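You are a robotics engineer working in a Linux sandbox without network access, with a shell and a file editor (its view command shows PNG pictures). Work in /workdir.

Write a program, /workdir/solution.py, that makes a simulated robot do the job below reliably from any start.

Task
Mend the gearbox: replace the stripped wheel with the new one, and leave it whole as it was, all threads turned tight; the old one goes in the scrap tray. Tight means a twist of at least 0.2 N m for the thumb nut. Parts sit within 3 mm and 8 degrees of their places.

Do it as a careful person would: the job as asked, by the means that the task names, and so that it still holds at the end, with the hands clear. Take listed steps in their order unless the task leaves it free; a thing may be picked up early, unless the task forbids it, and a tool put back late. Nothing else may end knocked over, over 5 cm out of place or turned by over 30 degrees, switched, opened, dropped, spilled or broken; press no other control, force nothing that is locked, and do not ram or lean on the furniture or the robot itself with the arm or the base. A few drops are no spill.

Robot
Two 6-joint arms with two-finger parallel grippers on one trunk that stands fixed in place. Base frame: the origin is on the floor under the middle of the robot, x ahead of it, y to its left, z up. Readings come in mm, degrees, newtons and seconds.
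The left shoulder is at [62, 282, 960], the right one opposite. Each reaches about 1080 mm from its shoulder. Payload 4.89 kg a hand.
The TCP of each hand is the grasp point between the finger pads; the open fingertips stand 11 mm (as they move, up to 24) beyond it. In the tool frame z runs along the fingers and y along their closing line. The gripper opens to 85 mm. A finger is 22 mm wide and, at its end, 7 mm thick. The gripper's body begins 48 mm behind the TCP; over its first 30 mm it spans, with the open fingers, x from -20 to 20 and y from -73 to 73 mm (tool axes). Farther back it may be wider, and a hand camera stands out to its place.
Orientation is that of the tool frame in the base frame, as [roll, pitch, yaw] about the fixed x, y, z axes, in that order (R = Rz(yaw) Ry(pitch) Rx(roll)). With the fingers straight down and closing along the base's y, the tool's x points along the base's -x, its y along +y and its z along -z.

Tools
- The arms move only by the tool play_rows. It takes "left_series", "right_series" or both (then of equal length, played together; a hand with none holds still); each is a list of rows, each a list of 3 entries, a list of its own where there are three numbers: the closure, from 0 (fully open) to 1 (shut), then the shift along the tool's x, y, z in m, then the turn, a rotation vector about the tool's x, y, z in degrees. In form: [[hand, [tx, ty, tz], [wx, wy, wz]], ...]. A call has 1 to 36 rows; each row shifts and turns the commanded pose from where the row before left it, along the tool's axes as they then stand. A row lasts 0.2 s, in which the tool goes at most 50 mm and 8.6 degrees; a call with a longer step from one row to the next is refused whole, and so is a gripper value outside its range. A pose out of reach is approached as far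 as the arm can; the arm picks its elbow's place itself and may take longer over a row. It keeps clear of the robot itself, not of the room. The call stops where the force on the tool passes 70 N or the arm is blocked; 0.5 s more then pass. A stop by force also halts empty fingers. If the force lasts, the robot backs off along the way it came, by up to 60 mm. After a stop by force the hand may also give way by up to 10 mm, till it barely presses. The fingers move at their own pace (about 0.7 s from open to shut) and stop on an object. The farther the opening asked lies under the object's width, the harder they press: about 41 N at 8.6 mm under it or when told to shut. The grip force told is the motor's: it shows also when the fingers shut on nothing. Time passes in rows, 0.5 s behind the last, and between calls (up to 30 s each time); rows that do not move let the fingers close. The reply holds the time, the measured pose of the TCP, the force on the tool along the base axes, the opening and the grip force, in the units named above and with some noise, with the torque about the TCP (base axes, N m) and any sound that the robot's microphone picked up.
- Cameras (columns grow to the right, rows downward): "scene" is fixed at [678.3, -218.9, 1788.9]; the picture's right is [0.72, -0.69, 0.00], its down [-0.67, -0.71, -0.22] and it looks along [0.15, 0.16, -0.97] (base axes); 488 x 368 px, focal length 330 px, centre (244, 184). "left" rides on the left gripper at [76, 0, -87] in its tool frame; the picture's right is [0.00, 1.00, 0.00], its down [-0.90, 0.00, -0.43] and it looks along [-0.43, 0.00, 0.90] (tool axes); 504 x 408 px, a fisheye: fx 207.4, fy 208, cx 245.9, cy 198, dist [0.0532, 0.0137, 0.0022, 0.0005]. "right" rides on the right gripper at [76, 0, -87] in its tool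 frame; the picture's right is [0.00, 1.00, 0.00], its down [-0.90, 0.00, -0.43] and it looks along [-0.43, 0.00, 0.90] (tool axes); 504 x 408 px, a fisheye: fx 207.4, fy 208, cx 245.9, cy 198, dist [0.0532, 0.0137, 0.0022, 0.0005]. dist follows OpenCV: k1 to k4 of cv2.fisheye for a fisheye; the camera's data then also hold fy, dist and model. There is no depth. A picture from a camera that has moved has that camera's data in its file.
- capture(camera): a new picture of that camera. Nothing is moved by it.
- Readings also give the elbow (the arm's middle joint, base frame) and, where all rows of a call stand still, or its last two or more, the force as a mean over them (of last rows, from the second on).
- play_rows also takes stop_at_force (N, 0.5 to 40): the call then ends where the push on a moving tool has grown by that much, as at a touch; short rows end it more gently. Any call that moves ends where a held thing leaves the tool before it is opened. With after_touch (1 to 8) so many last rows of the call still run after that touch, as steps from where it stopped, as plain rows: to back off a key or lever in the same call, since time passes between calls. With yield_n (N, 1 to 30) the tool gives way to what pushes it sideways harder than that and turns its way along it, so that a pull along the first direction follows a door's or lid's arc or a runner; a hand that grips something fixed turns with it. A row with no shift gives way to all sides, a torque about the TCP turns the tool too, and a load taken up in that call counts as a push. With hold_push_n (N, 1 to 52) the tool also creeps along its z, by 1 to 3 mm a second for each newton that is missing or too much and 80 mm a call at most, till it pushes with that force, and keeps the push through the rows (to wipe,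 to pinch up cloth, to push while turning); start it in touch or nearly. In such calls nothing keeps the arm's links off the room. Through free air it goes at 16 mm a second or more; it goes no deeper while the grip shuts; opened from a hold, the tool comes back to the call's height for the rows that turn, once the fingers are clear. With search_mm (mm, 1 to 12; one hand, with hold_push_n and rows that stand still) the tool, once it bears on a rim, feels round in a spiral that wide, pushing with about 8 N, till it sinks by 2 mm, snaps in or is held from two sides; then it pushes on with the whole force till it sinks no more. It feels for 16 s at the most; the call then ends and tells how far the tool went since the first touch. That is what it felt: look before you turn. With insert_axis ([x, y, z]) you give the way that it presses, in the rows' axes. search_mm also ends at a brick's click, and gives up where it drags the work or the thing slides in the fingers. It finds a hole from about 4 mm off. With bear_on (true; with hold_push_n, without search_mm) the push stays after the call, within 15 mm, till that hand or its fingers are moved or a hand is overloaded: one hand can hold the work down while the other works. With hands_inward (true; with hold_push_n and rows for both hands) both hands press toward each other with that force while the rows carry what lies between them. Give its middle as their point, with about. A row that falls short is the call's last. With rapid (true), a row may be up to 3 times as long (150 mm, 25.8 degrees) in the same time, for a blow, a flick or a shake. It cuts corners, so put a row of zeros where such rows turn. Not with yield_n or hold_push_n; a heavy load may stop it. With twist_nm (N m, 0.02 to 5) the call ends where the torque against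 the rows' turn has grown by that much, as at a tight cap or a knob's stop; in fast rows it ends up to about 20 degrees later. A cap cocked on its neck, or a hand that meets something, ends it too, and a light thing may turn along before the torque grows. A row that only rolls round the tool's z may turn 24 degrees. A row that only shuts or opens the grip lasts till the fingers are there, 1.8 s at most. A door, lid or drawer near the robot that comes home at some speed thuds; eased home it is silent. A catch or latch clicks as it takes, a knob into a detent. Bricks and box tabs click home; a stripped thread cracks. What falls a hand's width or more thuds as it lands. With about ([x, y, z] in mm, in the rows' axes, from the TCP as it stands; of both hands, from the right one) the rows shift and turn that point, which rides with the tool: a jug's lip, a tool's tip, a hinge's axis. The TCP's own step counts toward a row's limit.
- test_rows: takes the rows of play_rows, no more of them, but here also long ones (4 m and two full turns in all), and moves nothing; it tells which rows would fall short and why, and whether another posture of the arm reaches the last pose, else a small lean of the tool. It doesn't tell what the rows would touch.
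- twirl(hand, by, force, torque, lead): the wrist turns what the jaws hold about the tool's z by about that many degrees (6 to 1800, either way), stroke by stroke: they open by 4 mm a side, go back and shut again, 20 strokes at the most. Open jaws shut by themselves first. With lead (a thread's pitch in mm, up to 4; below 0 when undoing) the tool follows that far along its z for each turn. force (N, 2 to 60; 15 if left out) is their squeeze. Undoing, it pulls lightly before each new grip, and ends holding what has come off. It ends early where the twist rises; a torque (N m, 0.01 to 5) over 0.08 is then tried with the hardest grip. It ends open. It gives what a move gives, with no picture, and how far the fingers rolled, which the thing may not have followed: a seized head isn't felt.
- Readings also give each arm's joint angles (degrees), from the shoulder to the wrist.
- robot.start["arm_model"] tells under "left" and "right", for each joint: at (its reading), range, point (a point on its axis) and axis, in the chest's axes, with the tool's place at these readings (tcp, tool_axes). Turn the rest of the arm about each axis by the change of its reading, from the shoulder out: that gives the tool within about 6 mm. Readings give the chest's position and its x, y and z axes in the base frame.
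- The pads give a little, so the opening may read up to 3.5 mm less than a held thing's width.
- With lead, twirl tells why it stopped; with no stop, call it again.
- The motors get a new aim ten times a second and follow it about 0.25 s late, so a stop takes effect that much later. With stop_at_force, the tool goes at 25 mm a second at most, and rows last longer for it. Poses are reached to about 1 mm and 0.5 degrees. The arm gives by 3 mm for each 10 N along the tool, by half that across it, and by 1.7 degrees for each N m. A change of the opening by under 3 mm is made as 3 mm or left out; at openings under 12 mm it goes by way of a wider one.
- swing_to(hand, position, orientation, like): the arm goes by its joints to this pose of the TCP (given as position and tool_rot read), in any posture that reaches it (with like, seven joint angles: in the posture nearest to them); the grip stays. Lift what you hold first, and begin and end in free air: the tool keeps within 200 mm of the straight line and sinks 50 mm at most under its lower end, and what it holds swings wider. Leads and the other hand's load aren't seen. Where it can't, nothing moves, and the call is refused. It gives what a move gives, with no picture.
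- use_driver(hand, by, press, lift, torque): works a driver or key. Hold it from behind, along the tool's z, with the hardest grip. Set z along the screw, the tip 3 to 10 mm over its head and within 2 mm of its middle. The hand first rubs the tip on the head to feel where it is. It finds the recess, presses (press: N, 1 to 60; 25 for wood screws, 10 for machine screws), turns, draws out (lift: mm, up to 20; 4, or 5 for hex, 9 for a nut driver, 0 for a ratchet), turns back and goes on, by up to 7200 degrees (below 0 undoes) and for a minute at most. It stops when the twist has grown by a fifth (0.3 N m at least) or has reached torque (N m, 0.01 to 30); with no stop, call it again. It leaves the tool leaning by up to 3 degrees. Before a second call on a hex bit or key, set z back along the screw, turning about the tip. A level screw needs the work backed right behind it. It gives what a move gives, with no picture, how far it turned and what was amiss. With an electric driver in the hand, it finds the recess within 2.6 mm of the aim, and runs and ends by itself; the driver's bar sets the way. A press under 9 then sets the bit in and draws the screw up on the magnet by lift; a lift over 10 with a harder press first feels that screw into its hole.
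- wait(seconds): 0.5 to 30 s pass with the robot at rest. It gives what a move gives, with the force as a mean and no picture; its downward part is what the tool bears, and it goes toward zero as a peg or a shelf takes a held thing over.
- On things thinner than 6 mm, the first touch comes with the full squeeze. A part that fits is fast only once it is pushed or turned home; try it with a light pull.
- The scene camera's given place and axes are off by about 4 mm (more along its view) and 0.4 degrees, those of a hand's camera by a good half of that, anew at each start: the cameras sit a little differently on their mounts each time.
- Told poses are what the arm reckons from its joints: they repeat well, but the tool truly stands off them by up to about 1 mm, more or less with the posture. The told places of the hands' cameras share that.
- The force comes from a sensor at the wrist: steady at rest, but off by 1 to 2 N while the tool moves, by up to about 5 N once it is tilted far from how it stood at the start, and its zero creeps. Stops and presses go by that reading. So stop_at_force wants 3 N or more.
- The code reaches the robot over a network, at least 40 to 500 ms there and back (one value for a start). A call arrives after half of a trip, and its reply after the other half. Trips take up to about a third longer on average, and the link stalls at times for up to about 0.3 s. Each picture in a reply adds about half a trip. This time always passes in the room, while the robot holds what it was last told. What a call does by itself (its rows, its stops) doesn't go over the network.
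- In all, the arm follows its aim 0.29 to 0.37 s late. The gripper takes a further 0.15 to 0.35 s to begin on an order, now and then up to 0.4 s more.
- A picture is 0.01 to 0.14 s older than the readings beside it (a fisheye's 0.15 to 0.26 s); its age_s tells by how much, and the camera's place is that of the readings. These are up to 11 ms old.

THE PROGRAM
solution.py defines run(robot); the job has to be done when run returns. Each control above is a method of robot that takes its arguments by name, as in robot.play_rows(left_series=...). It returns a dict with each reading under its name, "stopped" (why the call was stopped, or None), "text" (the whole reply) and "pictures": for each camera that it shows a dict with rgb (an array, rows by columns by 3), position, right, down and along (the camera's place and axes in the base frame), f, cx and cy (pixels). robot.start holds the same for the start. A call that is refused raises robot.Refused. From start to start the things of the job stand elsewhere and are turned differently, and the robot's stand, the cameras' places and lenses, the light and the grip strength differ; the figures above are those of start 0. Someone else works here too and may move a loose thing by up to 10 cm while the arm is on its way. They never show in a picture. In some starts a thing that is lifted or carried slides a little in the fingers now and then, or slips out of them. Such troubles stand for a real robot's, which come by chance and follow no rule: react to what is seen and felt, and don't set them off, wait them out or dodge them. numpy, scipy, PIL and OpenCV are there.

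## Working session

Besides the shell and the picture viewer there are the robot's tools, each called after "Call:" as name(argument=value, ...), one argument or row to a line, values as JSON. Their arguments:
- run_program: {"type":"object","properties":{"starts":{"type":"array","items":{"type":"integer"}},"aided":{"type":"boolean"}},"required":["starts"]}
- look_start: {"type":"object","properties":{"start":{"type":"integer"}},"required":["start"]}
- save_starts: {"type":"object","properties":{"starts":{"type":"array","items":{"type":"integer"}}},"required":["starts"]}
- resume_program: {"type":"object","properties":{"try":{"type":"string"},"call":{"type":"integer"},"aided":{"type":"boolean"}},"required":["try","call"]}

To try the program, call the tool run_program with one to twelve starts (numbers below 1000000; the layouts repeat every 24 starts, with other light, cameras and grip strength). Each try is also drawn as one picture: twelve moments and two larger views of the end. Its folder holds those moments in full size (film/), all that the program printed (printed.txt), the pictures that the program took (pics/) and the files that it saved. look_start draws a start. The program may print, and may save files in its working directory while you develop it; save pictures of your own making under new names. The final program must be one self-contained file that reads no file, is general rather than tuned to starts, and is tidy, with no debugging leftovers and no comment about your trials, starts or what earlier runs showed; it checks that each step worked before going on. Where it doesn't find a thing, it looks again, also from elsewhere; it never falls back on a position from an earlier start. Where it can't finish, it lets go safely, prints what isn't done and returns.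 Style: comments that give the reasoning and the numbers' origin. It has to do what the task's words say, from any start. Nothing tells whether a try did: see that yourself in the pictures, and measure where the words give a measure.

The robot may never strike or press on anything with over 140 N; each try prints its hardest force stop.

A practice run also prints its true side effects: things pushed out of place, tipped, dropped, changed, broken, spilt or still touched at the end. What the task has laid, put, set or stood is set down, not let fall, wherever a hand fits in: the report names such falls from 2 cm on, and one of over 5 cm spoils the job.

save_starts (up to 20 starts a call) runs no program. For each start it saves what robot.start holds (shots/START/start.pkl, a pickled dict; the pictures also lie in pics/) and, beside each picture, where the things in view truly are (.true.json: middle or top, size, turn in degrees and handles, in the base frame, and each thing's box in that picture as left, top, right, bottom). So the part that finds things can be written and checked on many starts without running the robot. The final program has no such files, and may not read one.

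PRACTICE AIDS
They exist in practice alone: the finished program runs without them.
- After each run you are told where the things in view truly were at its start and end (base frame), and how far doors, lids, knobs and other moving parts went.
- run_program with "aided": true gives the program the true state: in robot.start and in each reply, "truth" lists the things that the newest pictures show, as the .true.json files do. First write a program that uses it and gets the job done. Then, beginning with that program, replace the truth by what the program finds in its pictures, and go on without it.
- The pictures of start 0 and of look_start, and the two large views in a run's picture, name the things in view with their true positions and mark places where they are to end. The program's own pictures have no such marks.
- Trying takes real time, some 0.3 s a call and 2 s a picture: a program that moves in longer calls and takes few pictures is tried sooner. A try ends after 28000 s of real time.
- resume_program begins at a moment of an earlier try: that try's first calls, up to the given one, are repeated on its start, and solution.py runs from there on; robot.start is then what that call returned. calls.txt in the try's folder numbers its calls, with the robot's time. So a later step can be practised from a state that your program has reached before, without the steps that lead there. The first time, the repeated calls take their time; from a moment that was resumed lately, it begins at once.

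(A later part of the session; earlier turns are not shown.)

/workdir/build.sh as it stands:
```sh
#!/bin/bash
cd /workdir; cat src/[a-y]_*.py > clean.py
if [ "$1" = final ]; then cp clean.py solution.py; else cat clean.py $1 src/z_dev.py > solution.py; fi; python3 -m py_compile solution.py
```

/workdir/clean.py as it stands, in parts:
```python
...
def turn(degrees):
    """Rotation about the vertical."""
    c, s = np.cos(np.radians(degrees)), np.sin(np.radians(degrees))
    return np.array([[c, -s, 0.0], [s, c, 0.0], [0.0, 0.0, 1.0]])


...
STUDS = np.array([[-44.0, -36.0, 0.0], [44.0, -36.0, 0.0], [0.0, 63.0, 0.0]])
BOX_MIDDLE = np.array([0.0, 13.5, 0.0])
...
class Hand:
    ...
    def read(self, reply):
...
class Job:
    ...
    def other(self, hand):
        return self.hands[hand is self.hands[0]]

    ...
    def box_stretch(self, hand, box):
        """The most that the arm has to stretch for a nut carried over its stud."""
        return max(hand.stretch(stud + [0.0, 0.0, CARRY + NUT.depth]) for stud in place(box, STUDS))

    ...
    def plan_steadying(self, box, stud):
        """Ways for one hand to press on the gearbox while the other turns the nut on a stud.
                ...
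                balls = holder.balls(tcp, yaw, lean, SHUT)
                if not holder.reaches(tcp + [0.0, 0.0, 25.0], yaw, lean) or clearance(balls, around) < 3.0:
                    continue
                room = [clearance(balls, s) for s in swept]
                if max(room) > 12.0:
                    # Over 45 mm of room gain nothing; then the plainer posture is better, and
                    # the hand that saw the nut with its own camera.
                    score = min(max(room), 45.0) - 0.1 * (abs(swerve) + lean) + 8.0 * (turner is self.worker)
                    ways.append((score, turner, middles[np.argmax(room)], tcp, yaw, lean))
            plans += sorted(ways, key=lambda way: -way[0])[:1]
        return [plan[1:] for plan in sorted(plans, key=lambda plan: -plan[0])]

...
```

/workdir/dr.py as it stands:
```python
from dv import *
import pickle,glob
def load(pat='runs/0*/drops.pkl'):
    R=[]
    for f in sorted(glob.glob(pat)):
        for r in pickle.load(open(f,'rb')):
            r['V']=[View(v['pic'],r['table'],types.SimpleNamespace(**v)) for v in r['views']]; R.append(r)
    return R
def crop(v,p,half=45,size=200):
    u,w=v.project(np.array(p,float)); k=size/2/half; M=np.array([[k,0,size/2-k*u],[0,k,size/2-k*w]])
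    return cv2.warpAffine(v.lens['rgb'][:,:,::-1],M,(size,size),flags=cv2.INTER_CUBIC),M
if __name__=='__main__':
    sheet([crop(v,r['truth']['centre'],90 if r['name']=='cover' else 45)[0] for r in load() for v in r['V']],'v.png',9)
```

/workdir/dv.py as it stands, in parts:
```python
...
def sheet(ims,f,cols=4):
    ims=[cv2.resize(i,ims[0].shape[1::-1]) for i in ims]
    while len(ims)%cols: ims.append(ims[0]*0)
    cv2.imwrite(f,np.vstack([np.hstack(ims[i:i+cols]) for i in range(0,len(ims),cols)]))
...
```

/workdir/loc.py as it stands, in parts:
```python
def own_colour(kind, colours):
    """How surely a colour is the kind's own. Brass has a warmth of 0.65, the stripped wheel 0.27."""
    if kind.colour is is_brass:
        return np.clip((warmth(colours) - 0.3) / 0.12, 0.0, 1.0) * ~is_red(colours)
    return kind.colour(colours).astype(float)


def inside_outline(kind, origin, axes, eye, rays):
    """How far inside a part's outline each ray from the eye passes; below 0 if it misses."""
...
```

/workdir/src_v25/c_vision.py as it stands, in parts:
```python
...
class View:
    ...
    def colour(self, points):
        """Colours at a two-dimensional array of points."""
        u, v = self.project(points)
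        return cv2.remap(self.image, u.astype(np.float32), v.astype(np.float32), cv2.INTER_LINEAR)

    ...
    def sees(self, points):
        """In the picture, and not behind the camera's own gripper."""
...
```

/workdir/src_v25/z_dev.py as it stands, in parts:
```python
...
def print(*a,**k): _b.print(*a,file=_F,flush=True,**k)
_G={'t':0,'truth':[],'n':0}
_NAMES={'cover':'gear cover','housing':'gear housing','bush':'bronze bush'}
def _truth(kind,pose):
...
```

```bash
cd /workdir && cat >> tloc.py <<'E'
    for v in r['V']:
        half=1.5*k.radius+12; u,w=np.meshgrid(*[np.linspace(-half,half,150)]*2); sq=np.linalg.svd([c-v.at])[2][1:]; pts=c+np.dstack([u,w])@sq
        col=v.colour(pts); im=np.clip(col[:,:,::-1]*80,0,255).astype(np.uint8); m=(own_colour(k,col)*v.sees(pts)*255).astype(np.uint8); m=np.dstack([m]*3)
        d=(inside_outline(k,o,A,v.at[None],(pts-v.at).reshape(-1,3))>0).reshape(150,150); e=d^ndimage.binary_erosion(d); im[e]=(255,0,255); m[e]=(255,0,255); ims+=[im,m]
sheet(ims,'v.png',12)
E
python3 tloc.py >/dev/null
```

```text
(no output)
```

View /workdir/v.png

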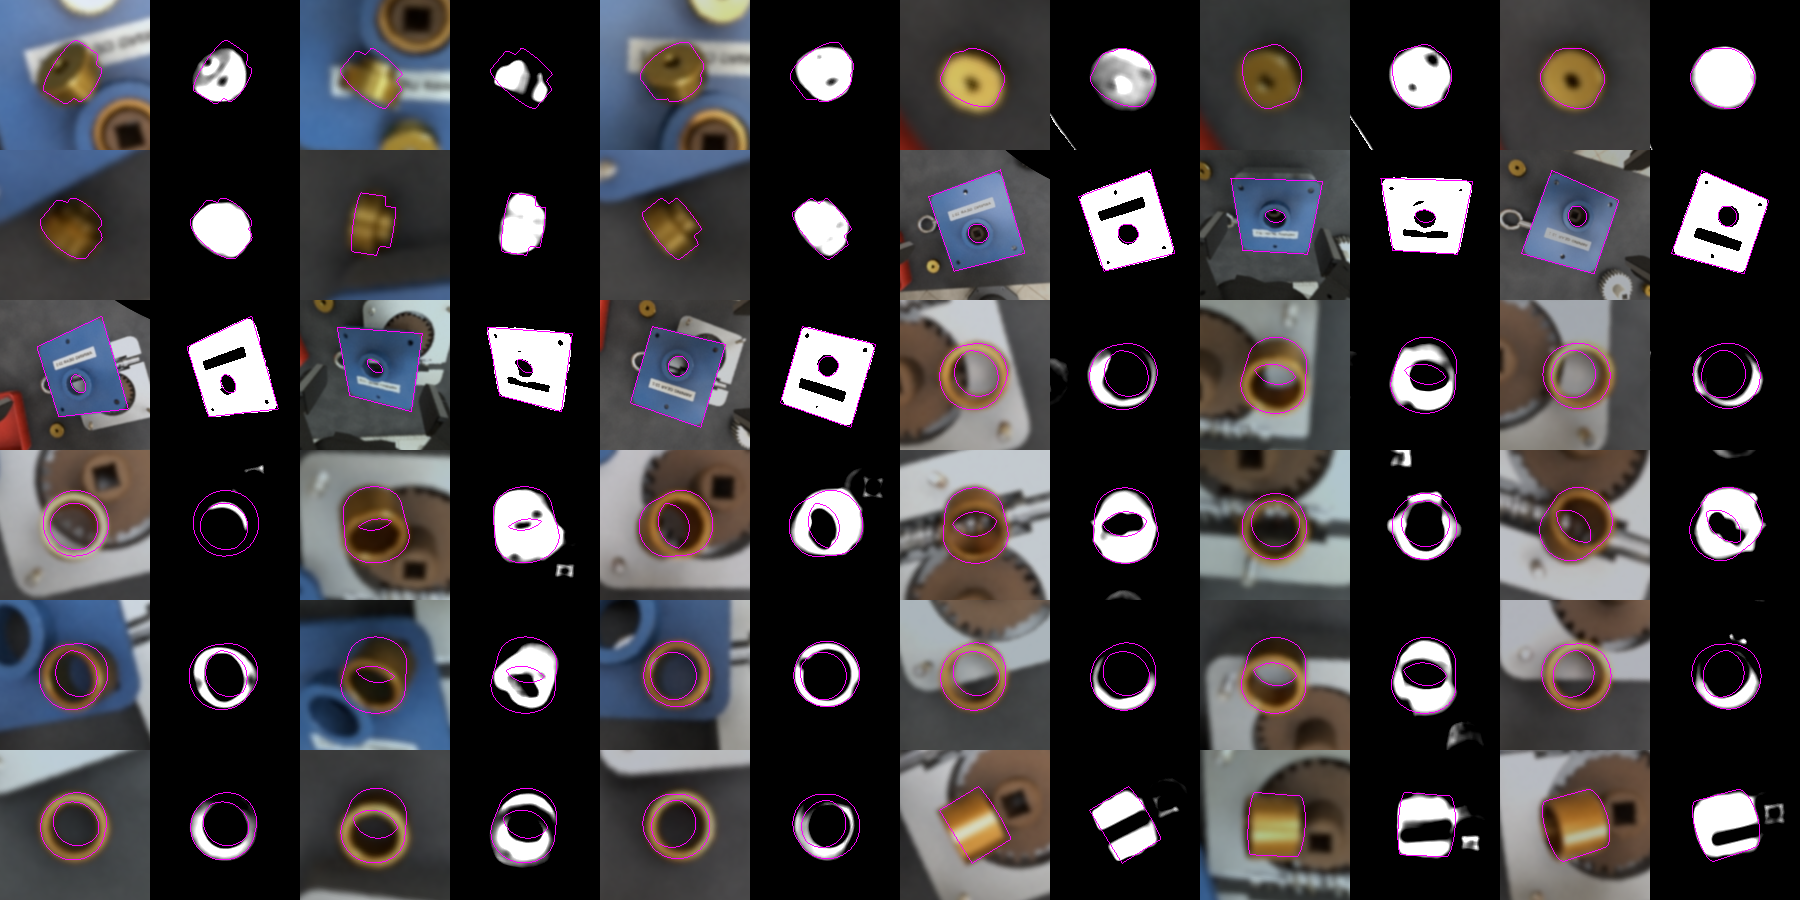

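```bash
cd /workdir && grep -n 'STEP tighten' runs/020_start17/log.txt; sed -n '/STEP tighten_nut (.thumb nut 2/,$p' runs/020_start17/log.txt | grep -v align | cut -c1-330 | head -30; cat runs/020_start17/printed.txt | tail -3; for r in runs/01[89]_* runs/020_*; do echo $r $(grep -c 'steady.* False' $r/log.txt) $(grep -c 'steady.* True' $r/log.txt) $(grep -c slide_box $r/log.txt); done
```

```text
249:STEP tighten_nut ('thumb nut 1',)
258:STEP tighten_nut ('thumb nut 2',)
STEP tighten_nut ('thumb nut 2',)
   fit1037 #501 cover [858.66  79.2  771.38 -57.34] q1.00 err [0.03 0.49] dz -0.6 yaw -0.3 tilt 0
   fit1037 #501 thumb nut [851.66  23.88 776.38   0.  ] q1.00 err [-1.34  0.88] dz -0.6 yaw 0.0 tilt 0
  feel_to 1044 #505 to 805.9 {'step': 4.0} False l [851.5  23.3 806.6] y127.1 l0.1 F[0.5 1.5 0.1] T0.01 gap36.7
   !1045 #507 test_rows right hand would fall short: row 16, 17 (row 16: the arm would meet the other arm; short by 11.0 mm and 1.0 degrees; another posture of the arm reaches the last pose)
  steady 1045 #507 False [795.44  99.93 816.62] r [ 441.6 -371.7 1060.2] y0.3 l0.1 F[-0.6  0.4  0.9] T0.00 gap85.3
   fit1049 #510 cover [858.84  79.22 771.38 -57.43] q0.99 err [0.22 0.49] dz -0.6 yaw -0.4 tilt 0
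   fit1049 #510 thumb nut [852.41  23.48 776.38   0.  ] q1.00 err [-0.59  0.48] dz -0.6 yaw 0.0 tilt 0
  feel_to 1055 #514 to 805.9 {'step': 5.0} False l [858.6  78.7 806.1] y32.3 l0.0 F[-0.9  1.6  0.2] T0.00 gap57.2
  feel_to 1058 #516 to 801.9  False l [858.9  78.9 801.9] y32.3 l0.0 F[0.  1.3 0.5] T0.02 gap57.2
  grasp 1060 #517 cover l [858.7  79.  802. ] y32.3 l0.0 F[-0.45  1.35  1.  ] T0.05 gap43.9 grip [-0.23 -0.   30.62]
   fit1067 #522 cover [858.57  79.48 771.38 -32.82] q0.98 err [-0.11 -0.17] dz -0.6 yaw -0.8 tilt 0
  slide_box 1067 #522 [858.84  79.22 739.38 -32.43] -> [858.57  79.48 739.38 -32.82]
   fit1068 #524 cover [858.58  79.48 771.38 -32.79] q0.98 err [-0.1  -0.17] dz -0.6 yaw -0.8 tilt 0
  feel_to 1073 #527 to 805.9 {'step': 5.0} False l [858.6  79.8 806.4] y57.5 l-0.1 F[-0.4  0.5 -0.2] T0.00 gap58.0
  feel_to 1077 #530 to 801.9  False l [858.7  79.7 802.2] y57.0 l-0.1 F[-0.2  1.1 -0.3] T0.01 gap58.0
  grasp 1079 #531 cover l [858.6  79.5 802.3] y57.0 l-0.0 F[-0.04  0.86  0.63] T-0.05 gap43.9 grip [ 0.03  0.   30.92]
   fit1086 #536 cover [850.12  83.24 771.38 -32.58] q0.98 err [ 0.39 -0.38] dz -0.6 yaw -0.6 tilt 0
  slide_box 1086 #536 [849.38  83.4  739.38 -32.79] -> [850.12  83.24 739.38 -32.58]
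   fit1087 #538 cover [850.1   83.23 771.38 -32.64] q0.98 err [ 0.38 -0.4 ] dz -0.6 yaw -0.6 tilt 0
   fit1087 #538 thumb nut [866.96  29.91 776.38   0.  ] q1.00 err [-1.04 -0.09] dz -0.6 yaw 0.0 tilt 0
  feel_to 1092 #541 to 805.9 {'step': 5.0} False l [850.5  82.8 805.3] y57.3 l0.1 F[-0.5  0.9  0.2] T0.00 gap58.0
  feel_to 1096 #544 to 801.9  False l [849.8  83.5 802. ] y57.3 l-0.2 F[-0.3  0.9  0.5] T0.01 gap58.0
  grasp 1098 #545 cover l [849.9  83.4 802.2] y57.3 l-0.2 F[-0.27  0.66  0.89] T0.03 gap43.9 grip [-0.07  0.   30.82]
   fit1104 #550 cover [850.    83.24 771.38  -7.97] q0.99 err [-0.13 -0.39] dz -0.6 yaw -1.0 tilt 0
  slide_box 1104 #550 [850.1   83.23 739.38  -7.64] -> [850.    83.24 739.38  -7.97]
   fit1106 #552 cover [850.08  83.28 771.38  -8.  ] q0.99 err [-0.04 -0.35] dz -0.6 yaw -1.0 tilt 0
  feel_to 1113 #556 to 805.9 {'step': 5.0} False l [850.2  83.1 805.8] y-97.7 l0.0 F[-0.1  1.4  0.6] T0.00 gap58.0
  feel_to 1116 #558 to 801.9  False l [850.2  83.4 802.3] y-98.0 l0.0 F[-0.4  1.8  0.1] T0.01 gap58.0
  grasp 1118 #559 cover l [850.   83.5 802.3] y-98.0 l-0.0 F[-0.46  1.72  0.38] T-0.03 gap43.9 grip [-0.21 -0.   30.92]
runs/018_start0 0 3 0
runs/018_start1 0 0 0
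runs/018_start10 0 3 0
runs/018_start7 0 3 0
runs/018_start8 0 3 2
runs/018_start9 0 0 0
runs/019_start1 0 3 0
runs/019_start9 0 3 0
runs/020_start11 0 3 2
runs/020_start12 0 3 0
runs/020_start13 0 0 0
runs/020_start14 0 3 0
runs/020_start15 0 3 0
runs/020_start16 0 1 1
runs/020_start17 1 1 8
runs/020_start18 0 3 0
runs/020_start19 0 3 2
```

```bash
cd /workdir && ls shots | tr '\n' ' '; ./build.sh && cat > tplan.py <<'E'
import pickle,types,time,json,numpy as np
exec(open('clean.py').read().replace("return [plan[1:] for plan in sorted","return [plan for plan in sorted").replace("ways.append((score, turner,","ways.append((score, round(max(room)), turner.side[0],"))
np.set_printoptions(precision=0,suppress=True)
def job_for(k):
    st=pickle.load(open(f'shots/{k}/start.pkl','rb')); j=Job(types.SimpleNamespace(start=st))
    T=json.load(open([f for f in __import__('glob').glob(f'shots/{k}/**/*scene*.true.json',recursive=True)][0]))
    T=T if isinstance(T,list) else T.get('things',T)
    x=[x for x in T if x['name']=='gear housing'][0]
    j.box=np.array([*x['centre'][:2],740.,x['yaw']]); j.box[:3]-=turn(j.box[3])@BOX_MIDDLE
    j.worker=min(j.hands,key=lambda h:j.box_stretch(h,j.box)); j.helper=j.other(j.worker); return j
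if __name__=='__main__':
  for k in range(24):
    try: j=job_for(k)
    except Exception as e: print(k,repr(e)); continue
    t=time.time(); print(k,j.box,j.worker.side[0],[[p[2]+str(p[1]) for p in j.plan_steadying(j.box,s)] for s in STUDS],'%.1f'%(time.time()-t))
E
python3 tplan.py
```

```text
0 1 10 11 12 13 14 15 16 17 18 19 2 3 4 5 6 7 8 9 0 [834.  67. 740. -33.] l [['l41', 'r47', 'r54', 'r52', 'l21'], ['r47', 'r44', 'r44', 'r49', 'l33', 'l26'], ['l49', 'l47']] 0.4
1 [ 819.  -43.  740. -111.] r [['l48', 'l46', 'l46', 'l41', 'r21'], ['r45', 'r56', 'l43', 'r30', 'l38', 'l19'], ['r54', 'r41']] 0.4
2 [ 761.   38.  740. -133.] l [['l46', 'l49', 'l44', 'l45', 'r28', 'r20'], ['l46', 'l47', 'l50', 'r46', 'r45', 'r25'], ['r49', 'l38', 'r51', 'l39']] 0.4
3 [732.  28. 740. -53.] l [['l44', 'l47', 'r51', 'l38', 'r50', 'r59'], ['r50', 'r42', 'r56', 'r49', 'l21'], ['l54', 'l50', 'r41', 'r42']] 0.4
4 [ 737.   36.  740. -138.] l [['l50', 'l47', 'l47', 'l47', 'r29', 'r27'], ['l45', 'l44', 'l51', 'r60', 'r41', 'r17'], ['r52', 'r48', 'l38', 'l32']] 0.4
5 [854. -54. 740. -83.] r [['l49', 'l45', 'l40', 'r28'], ['r46', 'r51', 'r39', 'r18'], []] 0.2
6 [841. -58. 740. -24.] r [['r46', 'r45', 'r47', 'l31', 'l20'], ['r67', 'r52', 'r44', 'r36'], []] 0.2
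7 [768. -67. 740. -30.] r [['r48', 'r45', 'r58', 'l38', 'l33'], ['r60', 'r54', 'r45', 'r39'], ['l56', 'r42', 'l55', 'r17']] 0.4
8 [ 846.   -6.  740. -145.] r [['l47', 'l46', 'l43', 'l50'], ['r40', 'l48', 'l56', 'l55', 'r19'], ['r50', 'r45']] 0.3
9 [789.  35. 740. -53.] l [['l49', 'l46', 'r48', 'r47', 'r59', 'l20'], ['r49', 'r42', 'r55', 'r47', 'l23'], ['l54', 'l49']] 0.4
10 [ 751.  143.  740. -102.] l [['l49', 'l46', 'l48', 'l43', 'r20', 'r16'], ['l45', 'r56', 'r43', 'r45', 'l24', 'l22', 'r24'], ['l47', 'l44']] 0.4
11 [825.  -5. 740. -33.] l [['r49', 'r47', 'l37', 'r57', 'l34'], ['r49', 'r48', 'r42', 'r52'], ['l52', 'l54']] 0.3
12 [776. 178. 740. -31.] l [['l38', 'r49', 'r47', 'r44', 'l12'], ['l28', 'l26'], ['l46', 'l51']] 0.2
13 [ 751.    4.  740. -117.] r [['l52', 'l50', 'l43', 'l47', 'r21'], ['r48', 'r44', 'r38', 'l47', 'l45', 'l47', 'r15'], ['r57', 'r46', 'l44', 'l43']] 0.4
14 [785.  64. 740. -98.] l [['l47', 'l54', 'l44', 'l37', 'r25', 'r18'], ['r49', 'r48', 'r47', 'l36', 'l18', 'r28', 'l15'], ['l51', 'l42']] 0.3
15 [748. -13. 740. -65.] l [['l51', 'l45', 'l39', 'r45', 'r45', 'r45', 'l17'], ['r50', 'r44', 'r48', 'r47', 'l21'], ['l57', 'l45', 'r45', 'r43']] 0.4
16 [ 824.   35.  740. -115.] l [['l52', 'l50', 'l42', 'l44'], ['l44', 'r49', 'r40', 'l32', 'l23', 'r22'], []] 0.2
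17 [864.  76. 740. -54.] l [['l43', 'l26'], ['l25'], []] 0.1
18 [ 733.   68.  740. -100.] l [['l46', 'l48', 'l46', 'l44', 'r25', 'r16'], ['r48', 'r47', 'l39', 'r49', 'l36', 'l36', 'r30'], ['l51', 'r56', 'l43', 'r41']] 0.4
19 [845.  75. 740. -94.] l [['l50', 'l45', 'l38', 'l18'], ['r49', 'r45', 'r43', 'l26'], []] 0.2
20 FileNotFoundError(2, 'No such file or directory')
21 FileNotFoundError(2, 'No such file or directory')
22 FileNotFoundError(2, 'No such file or directory')
23 FileNotFoundError(2, 'No such file or directory')
```

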